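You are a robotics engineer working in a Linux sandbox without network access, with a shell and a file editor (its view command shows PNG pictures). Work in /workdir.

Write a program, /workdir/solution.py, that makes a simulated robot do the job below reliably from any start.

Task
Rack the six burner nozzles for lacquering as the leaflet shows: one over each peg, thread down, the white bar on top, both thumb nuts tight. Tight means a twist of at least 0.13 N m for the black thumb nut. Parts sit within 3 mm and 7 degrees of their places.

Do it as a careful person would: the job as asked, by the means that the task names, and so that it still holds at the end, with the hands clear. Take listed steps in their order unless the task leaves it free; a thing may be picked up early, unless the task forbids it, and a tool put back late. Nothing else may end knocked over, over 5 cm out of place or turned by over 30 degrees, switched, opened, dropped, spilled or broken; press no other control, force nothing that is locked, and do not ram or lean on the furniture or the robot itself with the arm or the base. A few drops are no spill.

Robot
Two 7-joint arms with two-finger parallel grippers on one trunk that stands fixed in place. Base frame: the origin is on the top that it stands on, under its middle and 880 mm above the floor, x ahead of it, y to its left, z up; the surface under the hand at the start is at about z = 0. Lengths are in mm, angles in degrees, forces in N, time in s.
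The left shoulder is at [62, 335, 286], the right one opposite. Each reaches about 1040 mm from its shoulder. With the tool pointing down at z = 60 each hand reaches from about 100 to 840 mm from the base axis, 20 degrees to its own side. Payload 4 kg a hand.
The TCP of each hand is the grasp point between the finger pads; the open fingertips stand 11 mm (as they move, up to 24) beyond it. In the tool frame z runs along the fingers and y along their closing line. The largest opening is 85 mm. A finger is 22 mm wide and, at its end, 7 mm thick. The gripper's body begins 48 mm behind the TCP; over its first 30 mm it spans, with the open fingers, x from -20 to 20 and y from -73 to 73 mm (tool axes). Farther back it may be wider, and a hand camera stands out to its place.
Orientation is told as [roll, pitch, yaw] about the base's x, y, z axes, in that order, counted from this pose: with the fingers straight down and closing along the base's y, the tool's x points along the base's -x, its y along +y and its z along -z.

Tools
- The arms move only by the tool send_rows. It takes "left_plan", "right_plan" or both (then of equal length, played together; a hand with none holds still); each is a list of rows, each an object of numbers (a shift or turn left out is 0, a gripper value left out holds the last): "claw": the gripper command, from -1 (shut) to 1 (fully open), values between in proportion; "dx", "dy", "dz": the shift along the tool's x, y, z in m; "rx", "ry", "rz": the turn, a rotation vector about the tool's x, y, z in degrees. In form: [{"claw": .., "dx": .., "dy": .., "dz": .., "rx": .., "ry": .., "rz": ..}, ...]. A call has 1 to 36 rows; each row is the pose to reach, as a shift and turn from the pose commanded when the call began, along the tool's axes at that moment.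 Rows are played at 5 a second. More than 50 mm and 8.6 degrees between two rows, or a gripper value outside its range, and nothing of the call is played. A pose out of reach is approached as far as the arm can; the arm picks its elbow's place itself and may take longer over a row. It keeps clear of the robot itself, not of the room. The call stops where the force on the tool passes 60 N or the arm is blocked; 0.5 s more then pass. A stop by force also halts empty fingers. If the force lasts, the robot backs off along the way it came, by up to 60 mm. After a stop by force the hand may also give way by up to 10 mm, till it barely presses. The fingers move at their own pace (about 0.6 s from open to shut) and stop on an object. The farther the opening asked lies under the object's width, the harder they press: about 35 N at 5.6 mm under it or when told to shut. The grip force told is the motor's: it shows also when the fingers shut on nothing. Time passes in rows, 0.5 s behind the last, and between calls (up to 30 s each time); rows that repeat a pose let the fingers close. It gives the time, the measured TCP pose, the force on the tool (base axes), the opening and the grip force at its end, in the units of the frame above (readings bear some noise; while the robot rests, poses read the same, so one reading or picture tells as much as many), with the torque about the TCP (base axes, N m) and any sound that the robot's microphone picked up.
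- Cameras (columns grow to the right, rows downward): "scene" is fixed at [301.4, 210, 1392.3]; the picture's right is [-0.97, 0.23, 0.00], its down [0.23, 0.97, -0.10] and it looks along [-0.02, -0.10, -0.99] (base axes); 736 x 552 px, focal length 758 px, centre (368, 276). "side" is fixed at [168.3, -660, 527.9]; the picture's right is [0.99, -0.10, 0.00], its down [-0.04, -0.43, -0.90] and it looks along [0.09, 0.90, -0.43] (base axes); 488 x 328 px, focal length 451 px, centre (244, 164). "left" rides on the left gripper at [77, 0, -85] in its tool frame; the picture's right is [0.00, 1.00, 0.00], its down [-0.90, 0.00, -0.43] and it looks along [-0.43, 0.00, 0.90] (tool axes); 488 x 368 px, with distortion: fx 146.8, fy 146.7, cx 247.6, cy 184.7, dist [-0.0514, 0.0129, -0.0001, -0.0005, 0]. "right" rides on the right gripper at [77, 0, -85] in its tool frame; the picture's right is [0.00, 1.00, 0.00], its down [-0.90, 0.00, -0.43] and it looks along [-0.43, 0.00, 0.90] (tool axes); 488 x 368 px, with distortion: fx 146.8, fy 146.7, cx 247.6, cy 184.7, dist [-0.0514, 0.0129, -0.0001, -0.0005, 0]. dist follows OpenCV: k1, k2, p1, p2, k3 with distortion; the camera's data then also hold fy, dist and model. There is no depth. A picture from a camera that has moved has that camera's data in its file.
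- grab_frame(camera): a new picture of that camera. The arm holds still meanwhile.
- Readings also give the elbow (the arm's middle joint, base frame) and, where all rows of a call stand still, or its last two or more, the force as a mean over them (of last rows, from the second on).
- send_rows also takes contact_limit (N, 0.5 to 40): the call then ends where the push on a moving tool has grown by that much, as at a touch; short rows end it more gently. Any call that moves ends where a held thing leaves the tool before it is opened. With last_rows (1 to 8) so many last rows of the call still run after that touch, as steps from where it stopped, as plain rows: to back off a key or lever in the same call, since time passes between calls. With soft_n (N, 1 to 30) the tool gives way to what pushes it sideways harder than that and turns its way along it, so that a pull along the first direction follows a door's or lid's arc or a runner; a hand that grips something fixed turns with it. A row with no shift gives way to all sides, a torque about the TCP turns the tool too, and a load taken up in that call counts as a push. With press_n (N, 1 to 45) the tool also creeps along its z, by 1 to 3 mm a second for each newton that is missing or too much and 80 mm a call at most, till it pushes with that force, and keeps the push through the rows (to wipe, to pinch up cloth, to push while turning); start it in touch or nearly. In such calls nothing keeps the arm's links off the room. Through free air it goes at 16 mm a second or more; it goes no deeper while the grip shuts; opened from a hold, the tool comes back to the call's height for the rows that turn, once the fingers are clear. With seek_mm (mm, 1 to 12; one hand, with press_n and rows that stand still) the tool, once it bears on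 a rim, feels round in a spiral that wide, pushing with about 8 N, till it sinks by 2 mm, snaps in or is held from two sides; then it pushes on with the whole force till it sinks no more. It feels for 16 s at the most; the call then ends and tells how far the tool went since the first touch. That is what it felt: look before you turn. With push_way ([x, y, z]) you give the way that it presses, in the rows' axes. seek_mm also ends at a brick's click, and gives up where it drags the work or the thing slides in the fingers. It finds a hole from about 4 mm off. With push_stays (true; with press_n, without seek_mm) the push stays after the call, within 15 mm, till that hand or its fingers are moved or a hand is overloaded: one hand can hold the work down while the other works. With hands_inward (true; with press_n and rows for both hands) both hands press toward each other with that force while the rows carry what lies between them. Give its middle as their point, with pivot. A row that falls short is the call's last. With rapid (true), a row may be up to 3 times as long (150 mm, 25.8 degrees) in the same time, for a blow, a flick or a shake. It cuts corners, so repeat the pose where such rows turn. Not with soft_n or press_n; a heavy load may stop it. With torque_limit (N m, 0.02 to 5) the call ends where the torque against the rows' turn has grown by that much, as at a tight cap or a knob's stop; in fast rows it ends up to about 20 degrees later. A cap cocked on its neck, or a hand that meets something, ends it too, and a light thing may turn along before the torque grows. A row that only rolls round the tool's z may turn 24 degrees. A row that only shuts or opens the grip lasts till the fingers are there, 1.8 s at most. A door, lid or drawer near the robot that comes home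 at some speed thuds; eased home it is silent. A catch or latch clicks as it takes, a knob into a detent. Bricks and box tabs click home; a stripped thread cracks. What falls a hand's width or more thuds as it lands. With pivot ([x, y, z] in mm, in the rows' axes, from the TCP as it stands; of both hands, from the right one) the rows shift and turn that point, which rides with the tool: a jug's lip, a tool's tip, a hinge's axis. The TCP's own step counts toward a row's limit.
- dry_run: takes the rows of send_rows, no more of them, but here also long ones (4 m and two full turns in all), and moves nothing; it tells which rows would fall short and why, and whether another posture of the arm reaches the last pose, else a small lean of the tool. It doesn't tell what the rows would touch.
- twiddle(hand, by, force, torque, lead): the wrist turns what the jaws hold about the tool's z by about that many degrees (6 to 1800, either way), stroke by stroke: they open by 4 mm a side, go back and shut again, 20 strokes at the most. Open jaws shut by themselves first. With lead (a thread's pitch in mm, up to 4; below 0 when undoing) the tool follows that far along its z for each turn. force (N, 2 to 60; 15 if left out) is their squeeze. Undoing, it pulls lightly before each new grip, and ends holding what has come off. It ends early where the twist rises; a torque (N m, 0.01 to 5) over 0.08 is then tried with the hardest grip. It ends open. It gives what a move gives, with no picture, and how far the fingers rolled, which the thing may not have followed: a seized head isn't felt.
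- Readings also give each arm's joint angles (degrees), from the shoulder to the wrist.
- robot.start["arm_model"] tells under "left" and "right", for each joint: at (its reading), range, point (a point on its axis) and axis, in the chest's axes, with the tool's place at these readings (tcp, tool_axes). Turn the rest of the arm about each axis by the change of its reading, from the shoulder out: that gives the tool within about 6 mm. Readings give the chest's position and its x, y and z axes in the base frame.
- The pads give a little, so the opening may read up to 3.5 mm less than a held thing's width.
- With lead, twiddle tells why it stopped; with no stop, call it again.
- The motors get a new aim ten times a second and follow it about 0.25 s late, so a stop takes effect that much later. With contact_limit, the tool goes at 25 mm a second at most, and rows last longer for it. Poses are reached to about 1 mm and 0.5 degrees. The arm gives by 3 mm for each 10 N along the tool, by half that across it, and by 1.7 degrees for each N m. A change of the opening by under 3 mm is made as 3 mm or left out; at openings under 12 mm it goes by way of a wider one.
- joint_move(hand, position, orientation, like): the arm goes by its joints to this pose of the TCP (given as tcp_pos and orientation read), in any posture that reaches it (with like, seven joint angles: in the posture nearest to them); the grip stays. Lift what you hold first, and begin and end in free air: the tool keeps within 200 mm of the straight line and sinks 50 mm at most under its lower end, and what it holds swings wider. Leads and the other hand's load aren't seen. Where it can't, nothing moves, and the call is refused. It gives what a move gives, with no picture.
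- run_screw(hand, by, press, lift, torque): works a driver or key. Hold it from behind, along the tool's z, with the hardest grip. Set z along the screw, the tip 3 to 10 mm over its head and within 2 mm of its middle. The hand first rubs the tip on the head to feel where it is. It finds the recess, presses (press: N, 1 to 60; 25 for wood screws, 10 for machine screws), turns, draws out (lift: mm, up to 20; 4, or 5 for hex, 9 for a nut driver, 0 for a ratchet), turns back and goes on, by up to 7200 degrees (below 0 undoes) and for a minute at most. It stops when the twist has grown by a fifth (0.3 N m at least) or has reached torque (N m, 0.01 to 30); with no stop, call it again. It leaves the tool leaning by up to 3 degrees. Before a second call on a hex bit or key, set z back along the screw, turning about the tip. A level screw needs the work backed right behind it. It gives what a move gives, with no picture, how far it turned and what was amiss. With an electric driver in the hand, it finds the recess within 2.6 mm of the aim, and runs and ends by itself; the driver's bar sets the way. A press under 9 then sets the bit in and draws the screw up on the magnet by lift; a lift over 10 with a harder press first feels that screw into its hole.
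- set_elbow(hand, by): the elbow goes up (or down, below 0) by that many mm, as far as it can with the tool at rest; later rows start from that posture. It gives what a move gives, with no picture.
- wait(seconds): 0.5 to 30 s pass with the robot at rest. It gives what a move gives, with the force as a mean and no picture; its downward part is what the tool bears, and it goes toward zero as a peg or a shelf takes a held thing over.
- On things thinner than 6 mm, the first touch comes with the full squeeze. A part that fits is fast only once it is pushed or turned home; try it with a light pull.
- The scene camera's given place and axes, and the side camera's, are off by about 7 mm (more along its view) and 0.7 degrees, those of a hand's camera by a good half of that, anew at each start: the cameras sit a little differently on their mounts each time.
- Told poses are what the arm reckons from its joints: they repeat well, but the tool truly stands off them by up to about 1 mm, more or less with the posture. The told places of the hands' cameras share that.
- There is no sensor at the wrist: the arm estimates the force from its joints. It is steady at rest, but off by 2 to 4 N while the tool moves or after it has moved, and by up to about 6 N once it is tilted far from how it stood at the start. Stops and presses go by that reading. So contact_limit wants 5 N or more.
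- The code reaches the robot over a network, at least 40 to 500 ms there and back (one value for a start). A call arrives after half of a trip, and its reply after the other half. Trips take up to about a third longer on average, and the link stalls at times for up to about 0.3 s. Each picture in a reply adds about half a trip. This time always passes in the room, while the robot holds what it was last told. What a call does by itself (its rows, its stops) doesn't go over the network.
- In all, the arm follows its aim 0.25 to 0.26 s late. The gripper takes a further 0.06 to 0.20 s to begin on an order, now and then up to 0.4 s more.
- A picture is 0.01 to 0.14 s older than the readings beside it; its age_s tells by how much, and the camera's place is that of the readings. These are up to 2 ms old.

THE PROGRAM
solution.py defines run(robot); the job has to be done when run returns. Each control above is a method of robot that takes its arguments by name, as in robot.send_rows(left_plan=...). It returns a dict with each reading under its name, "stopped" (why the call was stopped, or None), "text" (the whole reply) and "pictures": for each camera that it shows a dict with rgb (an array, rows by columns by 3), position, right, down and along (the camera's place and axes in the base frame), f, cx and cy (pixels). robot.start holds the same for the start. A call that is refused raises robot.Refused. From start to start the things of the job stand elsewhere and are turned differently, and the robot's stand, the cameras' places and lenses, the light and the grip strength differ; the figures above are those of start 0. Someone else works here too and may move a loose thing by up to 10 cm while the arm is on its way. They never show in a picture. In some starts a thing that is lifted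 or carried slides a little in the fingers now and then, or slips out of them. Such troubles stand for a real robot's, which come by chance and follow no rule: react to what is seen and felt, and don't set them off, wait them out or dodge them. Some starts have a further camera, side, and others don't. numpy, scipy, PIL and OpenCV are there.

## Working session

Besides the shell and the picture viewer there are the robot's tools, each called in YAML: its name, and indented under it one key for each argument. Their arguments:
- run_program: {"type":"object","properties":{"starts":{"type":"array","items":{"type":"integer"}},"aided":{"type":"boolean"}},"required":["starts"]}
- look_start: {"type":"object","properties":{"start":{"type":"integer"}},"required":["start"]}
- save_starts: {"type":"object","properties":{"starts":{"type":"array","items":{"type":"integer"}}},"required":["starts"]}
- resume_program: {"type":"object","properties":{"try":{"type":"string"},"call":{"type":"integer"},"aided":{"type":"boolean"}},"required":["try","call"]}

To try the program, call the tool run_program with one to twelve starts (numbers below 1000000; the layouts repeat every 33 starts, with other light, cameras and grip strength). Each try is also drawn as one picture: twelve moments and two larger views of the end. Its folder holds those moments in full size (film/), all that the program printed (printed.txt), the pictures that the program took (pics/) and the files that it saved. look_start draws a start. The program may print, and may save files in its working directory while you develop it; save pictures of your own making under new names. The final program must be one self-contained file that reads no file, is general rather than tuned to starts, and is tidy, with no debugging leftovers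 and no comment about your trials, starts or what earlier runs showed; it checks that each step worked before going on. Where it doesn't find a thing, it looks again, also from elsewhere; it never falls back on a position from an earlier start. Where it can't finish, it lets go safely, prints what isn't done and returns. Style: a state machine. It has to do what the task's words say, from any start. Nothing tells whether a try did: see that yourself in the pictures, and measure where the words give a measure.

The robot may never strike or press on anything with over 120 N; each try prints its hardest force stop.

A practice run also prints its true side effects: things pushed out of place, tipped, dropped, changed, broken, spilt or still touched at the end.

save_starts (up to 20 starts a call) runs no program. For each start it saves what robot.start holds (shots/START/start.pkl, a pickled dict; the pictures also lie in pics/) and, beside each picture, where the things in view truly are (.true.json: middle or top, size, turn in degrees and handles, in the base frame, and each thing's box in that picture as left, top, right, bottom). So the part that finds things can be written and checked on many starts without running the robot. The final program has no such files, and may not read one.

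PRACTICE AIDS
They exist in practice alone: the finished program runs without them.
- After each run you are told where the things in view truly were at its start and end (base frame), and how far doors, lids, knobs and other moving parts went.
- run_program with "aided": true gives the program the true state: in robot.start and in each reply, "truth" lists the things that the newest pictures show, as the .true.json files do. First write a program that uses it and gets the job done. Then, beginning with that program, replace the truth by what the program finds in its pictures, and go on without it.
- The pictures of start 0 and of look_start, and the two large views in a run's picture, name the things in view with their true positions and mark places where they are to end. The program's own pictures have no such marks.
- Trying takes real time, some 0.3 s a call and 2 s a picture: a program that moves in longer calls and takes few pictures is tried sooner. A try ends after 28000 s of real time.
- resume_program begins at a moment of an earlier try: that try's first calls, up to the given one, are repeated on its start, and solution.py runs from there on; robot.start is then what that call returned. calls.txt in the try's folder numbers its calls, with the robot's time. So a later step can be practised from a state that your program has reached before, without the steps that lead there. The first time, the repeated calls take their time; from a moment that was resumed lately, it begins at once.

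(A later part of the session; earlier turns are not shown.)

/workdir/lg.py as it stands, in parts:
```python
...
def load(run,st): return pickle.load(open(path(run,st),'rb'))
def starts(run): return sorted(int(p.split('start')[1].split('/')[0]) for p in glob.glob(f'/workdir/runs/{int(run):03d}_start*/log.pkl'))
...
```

```bash
cd /workdir; python - <<'E'
import lg
for st in lg.starts(42):
    L=lg.load(42,st); r=[e for e in L[:12] if 'left_joint angles' in e]
    print(st,r[-1]['left_tcp_pos'],r[-1]['left_elbow'],[e['call'] for e in L[:8]].count('joint_move'),[l[:170] for e in L[:5] for l in e.get('text','').split('\n') if 'reach' in l])
L=lg.load(42,39); print([e['left_joint angles'] for e in L[:4] if 'left_joint angles' in e],L[0]['left_tcp_pos'])
E
python s14.py 42 45,51 nz 9 | cut -c1-420; python s14.py 42 55 nut 7 | cut -c1-300
```

```text
34 [150.9, 720.2, 400.2] [105.1, 411.0, 696.0] 1 []
35 [149.1, 720.2, 399.2] [105.0, 410.0, 696.9] 1 []
37 [150.5, 719.7, 399.9] [-94.9, 556.0, 604.9] 0 []
38 [149.5, 719.9, 400.1] [120.0, 406.9, 695.0] 0 []
39 [221.7, 621.4, 401.2] [213.9, 308.0, 677.1] 0 ['left hand out of reach, approached as far as the arm can: row 13 (row 13: joint 1 at its end (1 is at the shoulder); short by 7.0 mm and 1.0 degrees)']
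45 [150.2, 719.9, 400.1] [-96.0, 552.0, 608.0] 0 []
49 [150.8, 719.4, 399.7] [-103.0, 597.0, 568.0] 0 []
50 [150.6, 720.4, 400.0] [96.9, 411.2, 697.1] 0 []
51 [152.5, 719.1, 400.3] [107.2, 408.0, 697.0] 1 []
55 [150.2, 720.1, 400.7] [107.1, 408.7, 695.9] 1 []
[[-127.4, -46.7, -75.0, 93.3, -45.3, 98.5, -129.8], [-127.4, -46.7, -75.0, 93.3, -45.3, 98.5, -129.8], [-176.0, -20.7, -84.1, 85.3, -21.0, 96.4, -120.5]] [443.9, 313.8, 302.5]
== 45 elbow 460.0 resets 0
 FIT [the held thing left the ] FIT [the held thing left the ] FIT [the held thing left the ]
318 noz 0.70 (309,-108) true [309 -110 8] t89 C(133,-46,-270 c50) z20 l0 l34 |2,0,2 t89 z10 l0 |15,1,2 t89 z26 l0 |15,1,2 t89 z27 l0 |15,0,2 t89 z25 l0 |15,1,2 t89 z27 l0 |15,1,2 t89 z27 l0 |15,1,2 t89 z28 l0 |15,1,2 t89 z27 l0 |15,1,2 t89 z27 l0 |15,1,2 t89 z27 l0 [a fallen nozzle couldn't]
580 noz 0.68 (148,-46) true [149 -46 8] t89 C(134,-46,-270 c57) l16 |0,2,2 t89 z6 l16 |-2,11,-166 t0 FIT
733 noz 0.54 (339,9) true [339 8 8] t89 C(121,-30,-270 c17) l16 |-3,1,178 t89 l16 |-1,1,2 t89 l16 |-3,17,-170 t0 FIT
891 noz 0.37 (31,-30) true [196 28 28] t0 C(133,-46,-270 c51) [the fingers couldn't tak]
1120 noz 0.26 (-5,-86) true [196 28 28] t0 [a nozzle is missing]
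1174 noz 0.23 (219,92) true [207 93 28] t0 [a nozzle is missing]
1228 noz 0.23 (212,49) true [200 50 28] t0 [a nozzle is missing]
1281 noz 0.21 (218,91) true [207 93 28] t0 [a nozzle is missing]
1334 noz 0.22 (212,49) true [200 50 28] t0 [a nozzle is missing]

== 51 elbow 363.9 resets 1
 FIT [the held thing left the ] FIT [the held thing left the ] FIT [the held thing left the ]
352 noz 0.70 (323,132) true [325 134 8] t89 C(150,-22,-270 c81) l34 [the held thing left the ]
549 noz 0.60 (316,280) true [318 280 8] t89 C(149,-22,-270 c78) l16 |-5,0,-178 t89 l16 |-2,0,2 t89 l16 sd2 |-8,10,-82 t0 FIT
812 noz 0.52 (343,127) true [341 131 8] t89 C(149,-21,-270 c74) z42 l0 z39 l0 z31 l0 z42 l0 [the fingers couldn't tak]
1040 noz 0.52 (56,359) true [193 301 28] t0 C(149,-22,-270 c74) [the fingers couldn't tak]
1364 noz 0.49 (34,353) true [193 301 28] t0 C(149,-21,-270 c84) [the fingers couldn't tak]
1711 noz 0.45 (15,349) true [193 301 28] t0 C(135,-19,-270 c84) [the fingers couldn't tak]
2047 noz 0.41 (344,128) true [341 131 8] t89 C(149,-22,-270 c81) z42 l0 z39 l0 z30 l0 z42 l0 [the fingers couldn't tak]
2294 noz 0.47 (323,132) true [327 134 8] t89 C(150,-16,-270 c76) z34 l0 l15 sd14 |-9,-5,-178 t89 l16 |-8,1,2 t89 l16 |-15,11,-98 t0 FIT
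2591 noz 0.43 (-5,341) true [193 324 28] t0 C(134,-23,-270 c92) [the fingers couldn't tak]

== 55 elbow 291.0 resets 1
 FIT [the held thing left the ] FIT FIT FIT FIT
287 noz 0.60 (175,119) true [317 240 17] t0 C(129,-67,-270 c5) l16 |-2,1,6 t0 l16 |-7,13,-118 t0 FIT [the held thing left the ] FIT p22 [the held thing left the ] p22 FIT
607 nut 0.26 (197,213) true [223 115 61] t0 C(130,-68,-270 c5) z10 l0 z52 l0 z51 l0 z51 l0 [the fingers couldn't tak]
734 nut 0.24 (231,109) true [223 113 61] t0 C(130,-68,-270 c5) z10 l22 |-32,-2,-90 t14 [a nut is no longer where]
895 nut 0.42 (53,-93) true [74 -65 36] t14 C(129,-21,-270 c24) z43 l0 l0 l0 l0 [the fingers couldn't tak]
1072 nut 0.51 (59,11) true [0 0 0] t-1
1077 nut 0.44 (86,-21) true [0 0 0] t-1 C(110,66,-5 c117) z7 l22 |0,0,5 t-1 p22 FIT [the nut didn't go on]
1302 nut 0.59 (114,66) true [0 0 0] t-1 C(110,67,-5 c138) l22 |0,0,5 t-1 p22 FIT [the nut didn't go on]
```

```bash
cd /workdir && wc src/*.py && cat src/c_hand.py
```

```text
  142   783  5587 src/a_geometry.py
  401  2701 20948 src/b_vision.py
  168   792  7798 src/c_hand.py
  809  4772 42475 src/d_job.py
   36   173  1585 src/z_dev.py
 1556  9221 78393 total


# ------------------------------------------------------------------ motion

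class Setback(Exception):
    """A step didn't work, and the job has to take stock."""


class Hand:
    """One arm. Rows count from the pose last commanded, so that pose is kept as aim."""

    def __init__(self, robot, side):
        self.robot, self.side = robot, side
        self.reply = robot.wait(seconds=0.5)
        self.mount = np.zeros(6)
        self.aim = np.zeros(6)
        self.trust_reading()

    def reading(self, name):
        return np.array(self.reply[f"{self.side}_{name}"], float)

    @property
    def width(self):
        return float(self.reading("gripper_width"))

    @property
    def measured(self):
        turn = Rotation.from_euler("xyz", self.reading("orientation"), degrees=True)
        up = turn.apply([0, 0, 1])
        lean = lean_toward(np.degrees(np.arctan2(up[1], up[0])), np.degrees(np.arctan2(np.hypot(*up[:2]), up[2])))
        yaw = (Rotation.from_rotvec([*lean, 0], degrees=True).inv() * turn).as_rotvec(degrees=True)[2]
        return np.array([*self.reading("tcp_pos"), self.aim[3] + wrap(yaw - self.aim[3]), *lean])

    def trust_reading(self):
        self.aim, self.variance, self.turns = self.measured, 0.3, 1

    def correct_aim(self, origin):
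        """Let the arm settle, and average the scatter of single landings out of the aim."""
        if np.linalg.norm(self.measured - self.aim) > 2.5:
            self.reply = self.robot.wait(seconds=0.5)
            note("settle", self.measured - self.aim)
        error, moved = self.measured - self.aim, self.aim - origin
        if np.linalg.norm(moved[:3]) > 1.5:
            self.variance += (0.0015 * np.linalg.norm(moved[:3])) ** 2
            gain = self.variance / (self.variance + 0.14)
            self.aim[:3] += gain * error[:3]
            self.variance *= 1 - gain
        if np.linalg.norm(moved[3:]) > 1:
            self.turns = min(self.turns + 1, 8)
            self.aim[3:] += error[3:] / self.turns

    def spread(self, path, step, turn):
        """Poses from the aim along a path, at most a step and a turn apart."""
        poses, last = [], self.aim
        for goal in path:
            change = goal - last
            count = int(np.ceil(max(np.linalg.norm(change[:3]) / step, np.linalg.norm(change[3:]) / turn, 1)))
            poses += [last + change * (i + 1) / count for i in range(count)]
            last = goal
        return poses

    def rows(self, poses, width=None):
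        axes, rows, last = tool_axes(self.aim), [], np.zeros(3)
        for tool in poses:
            turn = Rotation.from_matrix(axes.T @ tool_axes(tool)).as_rotvec(degrees=True)
            if np.linalg.norm(turn - last) > 180:
                turn *= 1 - 360 / np.linalg.norm(turn)
            values = [*to_tool(self.aim, tool[:3]) / 1000, *turn] + ([] if width is None else [width / 42.5 - 1])
            rows.append(dict(zip(("dx", "dy", "dz", "rx", "ry", "rz", "claw"), map(float, values))))
            last = turn
        return {f"{self.side}_plan": rows}

    def reaches(self, *path):
        try:
            return "every row is in reach" in self.robot.dry_run(**self.rows(self.spread(path, 100, 30)))["text"]
        except self.robot.Refused:
            return False

    def move(self, *path, width=None, step=40.0, turn=8.0, touching=False, **options):
        """Go along a path; returns why the robot stopped short, or None."""
        poses = self.spread(path, step, turn)
        for first in range(0, len(poses), 36):
            origin, part = self.aim, poses[first:first + 36]
            self.reply = self.robot.send_rows(**self.rows(part, width), **options)
            self.aim = part[-1].copy()
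            if self.reply["stopped"]:
                self.aim = origin
                fine = np.array([origin] + self.spread(part, 0.1, 0.2))
                gaps = fine - self.measured
                gaps[:, 3] = wrap(gaps[:, 3])
                self.aim = fine[np.linalg.norm(gaps, axis=1).argmin()]
            astray = "out of reach" in self.reply["text"] or np.linalg.norm(self.measured - self.aim) > 10
            if astray or "press_n" in options:
                self.trust_reading()
            elif not (touching or self.reply["stopped"]):
                self.correct_aim(origin)
            if self.reply["stopped"] or (astray and "press_n" not in options):
                return self.reply["stopped"] or "a pose was out of reach"
        return None

    def go(self, *path, **options):
        """Move through free air."""
        stop = self.move(*path, **options)
        if stop:
            raise Setback(stop)

    @property
    def flipped(self):
        """Whether the wrist is bent to its other side, where the arm soon meets the ends of its joints."""
        return self.reading("joint angles")[5] < -25 and np.linalg.norm(self.aim[4:]) < 15

    def take_posture(self, tool, joints):
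        """Go by the joints to this pose, in the posture nearest to these joint angles."""
        angles = Rotation.from_matrix(tool_axes(tool) * [-1, 1, -1]).as_euler("xyz", degrees=True)
        self.reply = self.robot.joint_move(hand=self.side, position=tool[:3].tolist(), orientation=angles.tolist(), like=joints)
        self.aim = tool
        self.trust_reading()
        note("posture", self.side, self.reading("joint angles"), self.reading("elbow"), self.reply["stopped"])

    def restore_posture(self, xy):
        """Bend the wrist back, high above xy and with the hand nearly in line with the forearm, and return to this pose."""
        here, away = self.aim, xy[:2] - RIGHT_SHOULDER
        aloft = pose(xy, 390, -90, lean_toward(np.degrees(np.arctan2(away[1], away[0])), -42))
        self.move(at_height(here, 290))
        self.move(pose(aloft, aloft[2], here[3], aloft[4:]))
        if self.aim[2] > 330:
            self.take_posture(aloft, WORKING_POSTURE)
        self.go(at_height(here, 290), here)

    def grip(self, width):
        self.move(self.aim, width=width)
        return self.width

    def lower(self, z, step=4.0, limit=8.0):
        """Go down gently, to this height or to the first touch; returns why it stopped short, or None."""
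        return self.move(at_height(self.aim, z), step=step, touching=True, contact_limit=limit)

    @property
    def laden(self):
        return self.reading("grasp_force") > 5 and self.width > 5

    def touch_down(self, z):
        """Go down until the fingers, or what they hold, touch what is expected at about this height."""
        self.go(at_height(self.aim, min(self.aim[2], z + 82)))
        if not self.lower(z + 12, 5):
            self.lower(z - 5, 1.5, 6)

    def feel_in(self, radius):
        """Press straight down and feel round for the fit."""
        self.move(self.aim, self.aim, self.aim, press_n=8, seek_mm=radius, push_way=(-tool_axes(self.aim)[2]).tolist())

    def rise(self, z=TRAVEL_HEIGHT, step=25.0):
        if self.aim[2] < z - 1:
            self.go(at_height(self.aim, z), step=step)

    def screw(self, angle, twist):
        """One stroke on a nut: (how far it went, whether it reached the twist or the fingers slipped on a tight nut)."""
        self.reply = self.robot.twiddle(hand=self.side, by=float(angle), force=15, torque=twist, lead=NUT_PITCH)
        self.aim[3] -= self.reply["fingers rolled"]
        self.trust_reading()
        stop = self.reply["stopped"]
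        slipped = re.search(r"at about ([\d.]+) N m", stop or "")
        if stop and "twist" not in stop and not (slipped and float(slipped[1]) >= LEAST_TWIST):
            raise Setback(stop)
        return self.reply["fingers rolled"], bool(stop)

    def look(self):
        return View(self.robot.grab_frame(camera=self.side)["pictures"][self.side], self.measured, self.mount)
```

```bash
cd /workdir && sed -n 1,480p src/d_job.py
```

```text
# ----------------------------------------------------------------- the job

class Bench:
    """Where the rack and the parts board are, and how the working hand gets about between the tall things."""

    def __init__(self, hand):
        self.hand = hand
        self.rack = self.board = self.clutter = None
        self.first_views, self.pairs, self.awkward_yaws = [], [], []
        self.calibrated, self.wanted_room = False, 0

    def intrusion(self, poses):
        """How deep the hand gets into the room of the cleaner, behind the board, or of the leaflet, beside it."""
        corners = np.array([from_tool(tool, HAND_OUTLINE) for tool in poses])
        x, y, z = np.moveaxis(to_frame(self.board, corners), -1, 0)
        cleaner = np.min([x + 80, y - 68, 255 - z], axis=0)
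        leaflet = np.min([x - 110 - 0.75 * z, 245 - z], axis=0)
        return max(cleaner.max(), leaflet.max(), 0)

    def route(self, goal, then, slack=0.0):
        """A clear way to the goal from which the arm also reaches the poses that follow, or None."""
        hand, here = self.hand, self.hand.aim
        if self.intrusion([goal, *then]) > slack:
            return None
        out, back = (np.r_[from_frame(self.board, np.minimum(to_frame(self.board, end[:2]), (60, -50))), end[2:]]
                     for end in (here, goal))
        hub = [*from_frame(self.board, [-50, -130]), max(here[2], goal[2])]
        ways = [[goal], [np.r_[here[:3], goal[3:]], goal], [np.r_[goal[:3], here[3:]], goal],
                [(here + goal) / 2 + [45, 0, 0, 0, 0, 0], goal], [out, back, goal],
                [np.r_[hub, here[3:]], np.r_[hub, goal[3:]], goal]]
        allowed = max(self.intrusion([here]), slack)
        return next((way for way in ways if self.intrusion(hand.spread([*way, *then], 15, 8)) <= allowed
                     and hand.reaches(*way, *then)), None)

    def travel(self, plans, width=None, slack=0.0):
        """Go to the first pose of the first plan (a list of poses) that can be carried out; returns it, or None."""
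        hand = self.hand
        for plan in plans:
            way = self.route(plan[0], plan[1:], slack)
            if way:
                hand.go(*way, width=width, step=14 if hand.laden else 40)
                if hand.flipped and not hand.laden:
                    hand.restore_posture(self.board[:2])
                return plan
        return None

    def hover(self, goals, z, what, width=None, onward=0.0):
        """Go to height z over the first of the goals that is in reach, with a step onward from it; returns that goal."""
        plan = self.travel([[at_height(goal, z), goal, goal + onward] for goal in goals], width)
        if plan is None:
            raise self.out_of_reach(what)
        return plan[1]

    def out_of_reach(self, what):
        """The setback for something that the hand can't get to. From now on the rack is to leave the arm more room."""
        self.wanted_room = min(self.wanted_room + 5, 15)
        return Setback(f"{what} is out of reach")

    def look_at(self, xy, z, yaw, period=45):
        """A view from right above xy, or None where the hand can't get there."""
        plans = [[camera_over(xy, z, turned, tilt)] for turned in wrist_yaws(yaw, period)[:5] for tilt in (0, 12)]
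        return self.hand.look() if self.travel(plans) else None

    def find_fixtures(self):
        """Find the rack and the parts board from high above."""
        best = {}
        self.hand.rise(280, 40)
        for xy in ((300, 130), (280, 0), (300, 290), (220, 130)):
            self.hand.move(camera_over(xy, 280, -90))
            view = self.hand.look()
            for name, image, size, z in (("rack", view.lightness, PLATE_SIZE, PLATE_TOP),
                                         ("board", view.blueness, BOARD_SIZE, BOARD_TOP)):
                found = search_rectangle(view, image, size, z)
                note("find " + name, *found)
                best[name] = max(best.get(name, found), found, key=lambda entry: entry[0])
            if min(score for score, _ in best.values()) > 0.65:
                break
        if min(score for score, _ in best.values()) < 0.45:
            raise Setback("the rack or the parts board wasn't found")
        self.rack = facing_right(best["rack"][1])
        self.board = best["board"][1] if self.board is None else self.board

    def measure_rack(self, yaw=None):
        """Bring the rack's frame up to date, and return the view that it was measured in."""
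        for _ in range(3):
            view = self.look_at(self.rack, TRAVEL_HEIGHT, self.rack[2] if yaw is None else yaw, 90)
            if view is None:
                break
            frame, share, excess = fit_rectangle(view, self.rack, PLATE_SIZE, PLATE_TOP, ridge=14)
            note("rack", frame, share, excess)
            if share > 0.6 and abs(excess) < 1.5:
                self.rack = frame
                return view
            score, frame = search_rectangle(view, view.lightness, PLATE_SIZE, PLATE_TOP)
            if score > 0.5:
                self.rack = facing_right(frame)
            else:
                self.find_fixtures()
        raise Setback("the rack couldn't be measured")

    def first_survey(self):
        """Photograph the bench from a ring of places, and calibrate the camera on the nozzles' bores."""
        offset = np.array([-25, -30]) * (len(self.first_views) // 7 % 2)
        views = [self.look_at(from_frame(self.board, offset + xy), (140, 115)[i % 2], -200 + 28 * i)
                 for i, xy in enumerate(SURVEY_STATIONS)]
        self.first_views = self.first_views[-9:] + [view for view in views if view]
        mount = calibrate(self.first_views)
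        if mount is None:
            raise Setback("too few nozzles were seen to calibrate the camera")
        note("mount", mount)
        self.hand.mount, self.calibrated = mount, True
        for view in self.first_views:
            view.remount(mount)
        view = self.look_at(from_frame(self.board, [0, -25]), TRAVEL_HEIGHT, self.board[2] - 90)
        self.first_views += [view, self.measure_rack()] if view else [self.measure_rack()]

    def survey(self):
        """Photograph the bench, each time from the same places, and return the views."""
        if self.calibrated:
            self.pairs = [(view, self.hand.look()) for view in self.first_views if self.travel([[view.tool]])]
            note("pairs", len(self.pairs))
        else:
            self.first_survey()
            self.pairs = [(view, view) for view in self.first_views]
        if len(self.pairs) < 3:
            raise Setback("the hand can't get to the places to look from")
        self.clutter = Clutter([view for _, view in self.pairs])
        view = min(self.clutter.views, key=lambda view: view.slant([*self.board[:2], BOARD_TOP]))
        score, frame = search_rectangle(view, view.blueness, BOARD_SIZE, BOARD_TOP)
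        self.board = frame if score > 0.6 else self.board
        note("board", self.board, score)
        return self.clutter.views

    def obstacles(self, clutter, xy, radius, heights, step):
        """Points round xy where things reach these heights, with those of the rack and the parts board."""
        blocks = [(self.rack, (88, 11)), (self.board, np.divide(BOARD_SIZE, 2) + 5)]
        blocks += [(self.rack, np.divide(PLATE_SIZE, 2))] * (heights[0] < PLATE_TOP)
        points = [grid(frame, half, step, 0).reshape(-1, 3)[:, :2] for frame, half in blocks
                  if box_distance(to_frame(frame, xy[:2]), 0, half) > 0]
        points = np.concatenate([clutter.obstacles(xy, radius, heights, step), *points])
        return points[np.abs(points - xy[:2]).max(axis=1) <= radius]

    def stray_grips(self, frame, part, tips):
        """Different grips on a part that lies along a frame, those with the most room first: [(frame, opening)]."""
        lasting = Clutter([view for pair in self.pairs for view in pair])
        obstacles = self.obstacles(lasting, frame, 70, (3, 7), 1.5) if tips < 10 else np.empty((0, 2))
        row = grid(self.rack, (88, 11), 2.0, 0).reshape(-1, 3)[:, :2]
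        shifts = list(itertools.product((0, -22, 22, -44, 44) if part is BAR else (0, -5, 5, -10, 10), (0, -2, 2)))
        options, grips = [], []
        for yaw in wrist_yaws(frame[2], 180 if part is BAR else 15):
            along, across = np.abs(heading(yaw - frame[2]))
            width = 24 if part is NUT else part.width * along + part.length * across
            for slack, shift in itertools.product((14, 8), shifts):
                grip = np.r_[from_frame([*frame[:2], yaw], shift), yaw]
                gaps, row_gaps = (box_distance(np.abs(to_frame(grip, points)), (0, (width + slack) / 2 + 4.5), (11, 4.5))
                                  for points in (obstacles, row))
                cost = np.sum(ramp(gaps, 3, -4) ** 2) + 150 * (tips < 40) * ramp(row_gaps.min(), 3, 0)
                cost += np.sqrt(5 * np.abs(shift)).sum() - slack + abs(yaw + 110) / 60 + 12 * across + 40 * along * across
                options.append((cost, grip, width + slack))
        for _, grip, opening in sorted(options, key=lambda entry: entry[0]):
            if all(np.linalg.norm(grip[:2] - other[:2]) > 7 or abs(wrap(grip[2] - other[2], 180)) > 20 for other, _ in grips):
                grips.append((grip, opening))
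        return grips

    def find_clearing(self, stray):
        """A frame on the bare mat with room for the hand to lean far over along its x, away from the shoulder."""
        middle = from_frame(self.board, (-230, -180))
        low, high = (self.obstacles(self.clutter, middle, 400, heights, 5.0) for heights in ((3, 7), (22, 28)))
        low = low[np.linalg.norm(low - stray[:2], axis=1) > 22]

        def cost(frame):
            gaps = np.linalg.norm(low - frame[:2], axis=1)
            near = 2 * ramp(gaps, 80, 25) ** 2 + 10 * ramp(gaps, 50, 30)
            lane = ramp(box_distance(to_frame(frame, high), (100, 0), (85, 50)), 20, -10) ** 2
            wrist = np.linalg.norm(from_frame(frame, [230, 0]) - RIGHT_SHOULDER)
            awkward = max(460 - wrist, 0) / 4 + 20 * self.awkward_yaws.count(frame[2])
            return near.sum() + lane.sum() + awkward + np.linalg.norm(frame[:2] - middle) / 40

        spots = grid([*middle, self.board[2]], (210, 210), 15, 0).reshape(-1, 3)[:, :2]
        spots = [xy for xy in spots if xy[0] > 110 and np.linalg.norm(xy - RIGHT_SHOULDER) > 260]
        frames = sorted((np.r_[xy, yaw] for xy in spots for yaw in (-30, -5, 20, 45, -282, -270)), key=cost)
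        for frame in frames[:80]:
            paths = [tumble_path(frame + error, NOZZLE) for error in ((-8, 8, 10), (-8, -8, -10))]
            if all(self.route(camera_over(frame, TRAVEL_HEIGHT, frame[2]), path) for path in paths):
                note("clearing", frame, cost(frame), cost(frames[0]), to_frame(self.board, frame[:2]))
                return frame
        raise Setback("there is no room to stand a part up")

    def roomy_yaws(self, obstacles, xy, opening, yaw):
        """Yaws for a grip on something round: those with room for the fingers and near to this yaw first."""
        obstacles = obstacles[np.linalg.norm(obstacles - xy[:2], axis=1) > opening / 2]

        def cost(turned):
            gaps = box_distance(np.abs(to_frame([*xy[:2], turned], obstacles)), (0, opening / 2 + 6), (11, 7))
            return np.sum(np.clip(1 - gaps / 6, 0, 1.5) ** 2) + abs(turned - yaw) / 15

        return sorted(wrist_yaws(yaw, 15), key=cost)

    def roomier_place(self):
        """The nearest frame to which the rack can be slid so that the hand gets to all of it."""
        obstacles = self.clutter.obstacles(self.rack, 200, (3, 7))
        obstacles = obstacles[box_distance(to_frame(self.rack, obstacles), 0, np.divide(PLATE_SIZE, 2)) > 7]

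        def cost(frame):
            hit = False
            for share in (0.25, 0.5, 0.75, 1.0):
                local = to_frame(self.rack + share * (frame - self.rack), obstacles)
                hit = hit | (box_distance(local, 0, np.divide(PLATE_SIZE, 2)) < 3) | (box_distance(local, (PLATE_GRIP, 0), (11, 46)) < 0)
            return effort(frame) + hit.sum() / 4

        def effort(frame):
            return np.linalg.norm(frame - self.rack) + 5 * max(self.wanted_room + 4 - elbow_room(frame, STUDS + PEGS), 0)

        frames = [self.rack + change for change in itertools.product(range(-40, 61, 4), range(-100, 21, 4), range(-24, 25, 4))]
        best = min(sorted(frames, key=effort)[:800], key=cost)
        note("shift", self.rack, best - self.rack, cost(best), effort(best), elbow_room(best, STUDS + PEGS))
        return best


def tumble_path(frame, part):
    """The poses that take a part lying at a frame, raise the end that points along its x, and set it down again.

    The hand leans along the x as it grips, turns half round in the air and leans the same way as it lets go.
    """
    tilt, corner = part.tumble / 2 + 5, from_frame(frame, [2, 0])
    grip = tool_for([*corner, 1], frame[2], tilt, FINGER_CORNER)
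    goal = tool_for([*corner, part.length / 2 + 2], frame[2] + (180 if frame[2] < -120 else -180), tilt - part.tumble, FINGER_CORNER)
    return [at_height(grip, 80), grip, at_height(grip, 80), at_height(goal, 80), goal]


def wrist_yaws(yaw, period):
    """The yaws in the wrist's range that equal this one up to a period, nearest to it first."""
    return sorted((y for y in yaw + period * np.arange(-24, 25) if -290 < y < 50), key=lambda y: abs(y - yaw))


def facing_right(frame):
    return np.array([*frame[:2], wrap(frame[2] + 90, 180) - 90])


def elbow_room(rack, spots):
    """The margin by which the upright right hand gets to these spots along the rack, past the left arm's foot."""
    points = from_frame(rack, [(x, 0) for x in spots])
    return min(UPRIGHT_REACH - np.linalg.norm(points - RIGHT_SHOULDER, axis=1).max(),
               np.linalg.norm(points - LEFT_SHOULDER, axis=1).min() - SHOULDER_GAP)


class Job:
    """The state machine: each state is a method that returns the next state, or None at the end."""

    def __init__(self, robot):
        self.hand, self.other = Hand(robot, "right"), Hand(robot, "left")
        self.bench = Bench(self.hand)
        self.nozzles, self.thread_down, self.tried_standing, self.tried_lying = [], [], [], []
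        self.bar_on = self.ends_seen = False
        self.free_pegs, self.bare_studs, self.loose_nuts = list(PEGS), list(STUDS), list(STUDS)
        self.turned = dict.fromkeys(STUDS, 0.0)
        self.source = self.held = self.held_as_seen = self.opening = None
        self.nut = self.stray = self.lying = self.clearing = self.rack_home = self.room_made = None
        self.stray_top = self.rounds = self.nozzles_taken = self.setbacks = 0

    def left_to_do(self):
        return ", ".join(text for text, due in (
            (f"{len(self.free_pegs)} peg(s) without a nozzle", self.free_pegs), ("the bar is not on", not self.bar_on),
            (f"{len(self.bare_studs)} nut(s) not on", self.bare_studs),
            (f"{len(self.loose_nuts)} nut(s) not tight", self.loose_nuts)) if due)

    # ---- handling

    def grasp(self, grip, what):
        """Come down to a grip and shut the fingers; returns their opening."""
        hand = self.hand
        self.opening = hand.width
        hand.go(at_height(grip, min(hand.aim[2], grip[2] + 36)))
        hand.lower(grip[2], 5)
        if hand.measured[2] > grip[2] + 2.5:
            raise Setback(f"the fingers met something beside {what}")
        self.source = grip
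        return hand.grip(0)

    def take(self, grip, width, what):
        if abs(self.grasp(grip, what) - width) > 2.2:
            raise Setback(f"the fingers missed {what}")

    def take_low(self, grip):
        """Grip the fallen part with the fingertips just clear of what it lies on; returns whether they hold it."""
        hand = self.hand
        self.opening = hand.width
        hand.touch_down(grip[2])
        self.source = at_height(grip, hand.measured[2] + 1)
        hand.go(at_height(grip, self.source[2] + 3), self.source)
        note("low grip", self.source[2] - grip[2], hand.measured - self.source)
        width = hand.grip(0)
        note("low width", hand.width)
        if width > (6 if self.stray is BAR else 14):
            return True
        other_thing = width > 6 and self.stray is NOZZLE and self.source[2] < grip[2] + 3
        self.release()
        hand.rise(110)
        if other_thing:
            raise Setback("what lies there is too thin for a nozzle")
        return False

    def lies_hub_up(self, top, grip):
        """A shallow grip tells the narrow hub of a nut that has turned over from its head."""
        width = self.grasp(tool_for(top - [0, 0, 4.5], grip[3], NUT_TILT, FINGER_CORNER), "a nut")
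        note("probe", width)
        self.release()
        self.hand.rise(grip[2] + 20)
        return width < NUT_WIDTH - 4

    def set_down(self, goal):
        self.hand.touch_down(goal[2])
        note("set down", self.hand.measured - goal, self.hand.reading("force"), self.hand.width)
        self.release()
        self.hand.rise(80, 15)

    def check_held(self, width, what):
        if abs(self.hand.width - width) > 3:
            raise Setback(f"{what} left the fingers")

    def fit_on(self, goal, slack, width, what, step=3.0, drift=4.5):
        """Lower the held part to its goal, feeling for the fit where it stops more than the slack short, and let it go."""
        hand, z = self.hand, goal[2]
        for pace, limit in ((step, 8), (1.5, 6)):
            if hand.measured[2] > z + slack:
                hand.lower(z - 1, pace, limit)
        note("fit", what, hand.measured[2] - z, hand.reading("force"))
        for radius in (2.5, 4):
            self.check_held(width, what)
            if hand.measured[2] > z + slack:
                hand.feel_in(radius)
                note("seek", what, hand.measured - goal, hand.reading("force"), hand.reply["stopped"])
        self.check_held(width, what)
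        if hand.measured[2] > z + slack or np.linalg.norm((hand.measured - goal)[:2]) > drift:
            raise Setback(f"{what} didn't go on")
        self.release()

    def sideways_slide(self, part, z):
        """How far the held part, whose top is now at height z, has slid sideways in the fingers."""
        view = self.hand.look()
        expected = np.r_[from_tool(view.tool, self.held_as_seen)[:2], z]
        if part is NUT:
            score, seen, _ = match_nut(view, expected, 10, z, NUT_RESTS[:1])
        else:
            seen, score = locate_bore(view, expected, 10)
        along, across = to_frame([*expected[:2], view.tool[3]], seen[:2])
        note("over", along, across, score)
        sure = score > (8 if part is NUT else 0.6) and abs(across) < 2.5
        return along * heading(view.tool[3]) * (sure and abs(along) > 1.3)

    def release(self):
        self.hand.grip(self.opening)
        self.source = None

    @property
    def tilt(self):
        """The tilt with which the held part was taken."""
        return self.source[4:] @ heading(self.source[3] + 90)

    def slide_rack(self, end):
        """Take the rack by its plate and slide it to this frame."""
        bench, hand = self.bench, self.hand
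        grip, goal = (pose(from_frame(frame, [PLATE_GRIP, 0]), 21, frame[2]) for frame in (bench.rack, end))
        if not bench.travel([[at_height(grip, 105), grip, goal, at_height(goal, 105)]], PLATE_SIZE[1] + 9):
            raise Setback("the rack's plate is out of reach")
        self.take(grip, PLATE_SIZE[1], "the rack")
        hand.move(goal, step=4, turn=2, touching=True, contact_limit=15)
        self.release()
        bench.rack = np.r_[from_frame([*hand.aim[:2], hand.aim[3]], [-PLATE_GRIP, 0]), hand.aim[3]]
        hand.rise(105)

    def search_for(self, part):
        self.stray = part
        self.bench.survey()
        return self.find_stray

    def recover(self, part, frame):
        """Begin to put right a part that has fallen and lies along this frame."""
        board = self.bench.board
        self.stray, self.lying, self.rounds, self.ends_seen = part, np.array(frame), 0, False
        self.clearing = np.r_[from_frame(board, [0, -25]), board[2]] if part is BAR else self.bench.find_clearing(self.lying)
        return self.fetch_stray

    # ---- states

    def park_other_arm(self):
        """Put the left hand out to its side, with its elbow drawn back from the work."""
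        other = self.other
        other.go(at_height(other.aim, max(400, other.aim[2])), pose((150, 720), 400, 40))
        if other.reading("elbow")[0] > LEFT_SHOULDER[0] + 70:
            other.take_posture(other.aim, PARKING_POSTURE)
        return self.choose_step

    def choose_step(self):
        bench = self.bench
        if bench.rack is None:
            return self.find_fixtures
        if self.free_pegs and not self.nozzles:
            return self.find_nozzles
        if self.room_made != bench.wanted_room and elbow_room(bench.rack, self.free_pegs[:1] or STUDS) < bench.wanted_room:
            return self.shift_rack
        if self.free_pegs:
            return self.pick_nozzle
        if not self.bar_on:
            return self.pick_bar
        if any(self.turned[x] < FREE_TURN for x in self.loose_nuts if x not in self.bare_studs):
            return self.run_nut_down
        if self.bare_studs:
            return self.find_nut
        if self.loose_nuts:
            return self.tighten_nut
        return self.withdraw if self.rack_home is None else self.return_rack

    def regroup(self):
        """After a setback: put back what is still held, and get the hand clear."""
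        hand = self.hand
        self.nozzles = []
        if self.source is not None:
            if hand.laden and np.linalg.norm((hand.aim - self.source)[:2]) > 4:
                hand.rise(112, 8)
                self.bench.hover([self.source], 105, "the part's place")
            if hand.laden:
                hand.lower(self.source[2])
            self.release()
        hand.grip(max(hand.width, 26))
        hand.move(at_height(hand.aim, max(hand.aim[2], TRAVEL_HEIGHT)), step=15)
        if self.setbacks > MOST_SETBACKS:
            return self.give_up
        return self.check_rack if self.bench.calibrated and self.free_pegs else self.choose_step

    def give_up(self):
        """Lower what may still be held until it rests, let go and get the hand clear."""
        hand = self.hand
        if hand.laden:
            hand.lower(FINGER_TIP[2])
            hand.grip(min(hand.width + 8, 85))
        hand.move(at_height(hand.aim, max(hand.aim[2], CLEAR_HEIGHT)), step=15)

    def find_fixtures(self):
        self.bench.find_fixtures()
        return self.choose_step

    def find_nozzles(self):
        bench = self.bench
        found = find_bores(bench.survey(), [*from_frame(bench.board, [-90, -170]), bench.board[2]], (280, 250), 0)
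        note("nozzles", [np.r_[xy, score] for xy, score in found])
        found = [xy for xy, score in found if box_distance(to_frame(bench.rack, xy), 0, (85, 8)) > 0
                 and score > 0.9 + 0.1 * count_near(xy, self.tried_standing)]
        self.nozzles = sorted(found[:len(self.free_pegs)], key=lambda xy: np.linalg.norm(xy - bench.rack[:2]))
        if self.nozzles_taken + len(self.free_pegs) <= len(PEGS):
            self.thread_down += self.nozzles
        return self.choose_step if self.nozzles else self.find_perched_nozzle

    def find_perched_nozzle(self):
        """A nozzle that fell may have come to stand on the rack's plate or on the parts board."""
        bench = self.bench
        for frame, size, floor in ((bench.rack, PLATE_SIZE, PLATE_TOP), (bench.board, BOARD_SIZE, BOARD_TOP)):
            for xy, score in find_bores(bench.clutter.views, frame, np.divide(size, 2) + 10, floor):
                note("perched", to_frame(frame, xy), score)
                if score > 0.7 and box_distance(to_frame(bench.rack, xy), 0, (60, 4)) > 0 and not count_near(xy, self.tried_lying):
                    self.tried_lying.append(xy)
                    return self.recover(NOZZLE, [*xy, bench.rack[2] + 90])
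        self.stray = NOZZLE
        return self.find_stray

    def find_stray(self):
        """Find a part that has fallen, by what has changed since the first survey."""
        bench, part, found = self.bench, self.stray, []
        for z in range(8, 60, 10) if part is BAR else [part.width / 2]:
            points = grid([*from_frame(bench.board, [-110, -150]), 0], (300, 300), 1.5, z)
            on_board, on_rack = (to_frame(frame, points[..., :2]) for frame in (bench.board, bench.rack))
            allowed = 1.0 * (on_board[..., 1] < 80) * ((part is BAR) | (box_distance(on_rack, 0, (88, 12)) > 0))
            for xy in self.tried_lying:
                allowed[np.linalg.norm(points[..., :2] - xy, axis=2) < 20] *= 0.8
            plan = newness(bench.pairs, points, part, part is not NOZZLE and box_distance(on_board, 0, (86, 44)) < 0)
            score, index, yaw = find_patch(plan, 1.5, part, allowed)
            found.append((score, *points[index], yaw))
        score, x, y, self.stray_top, yaw = max(found)
```

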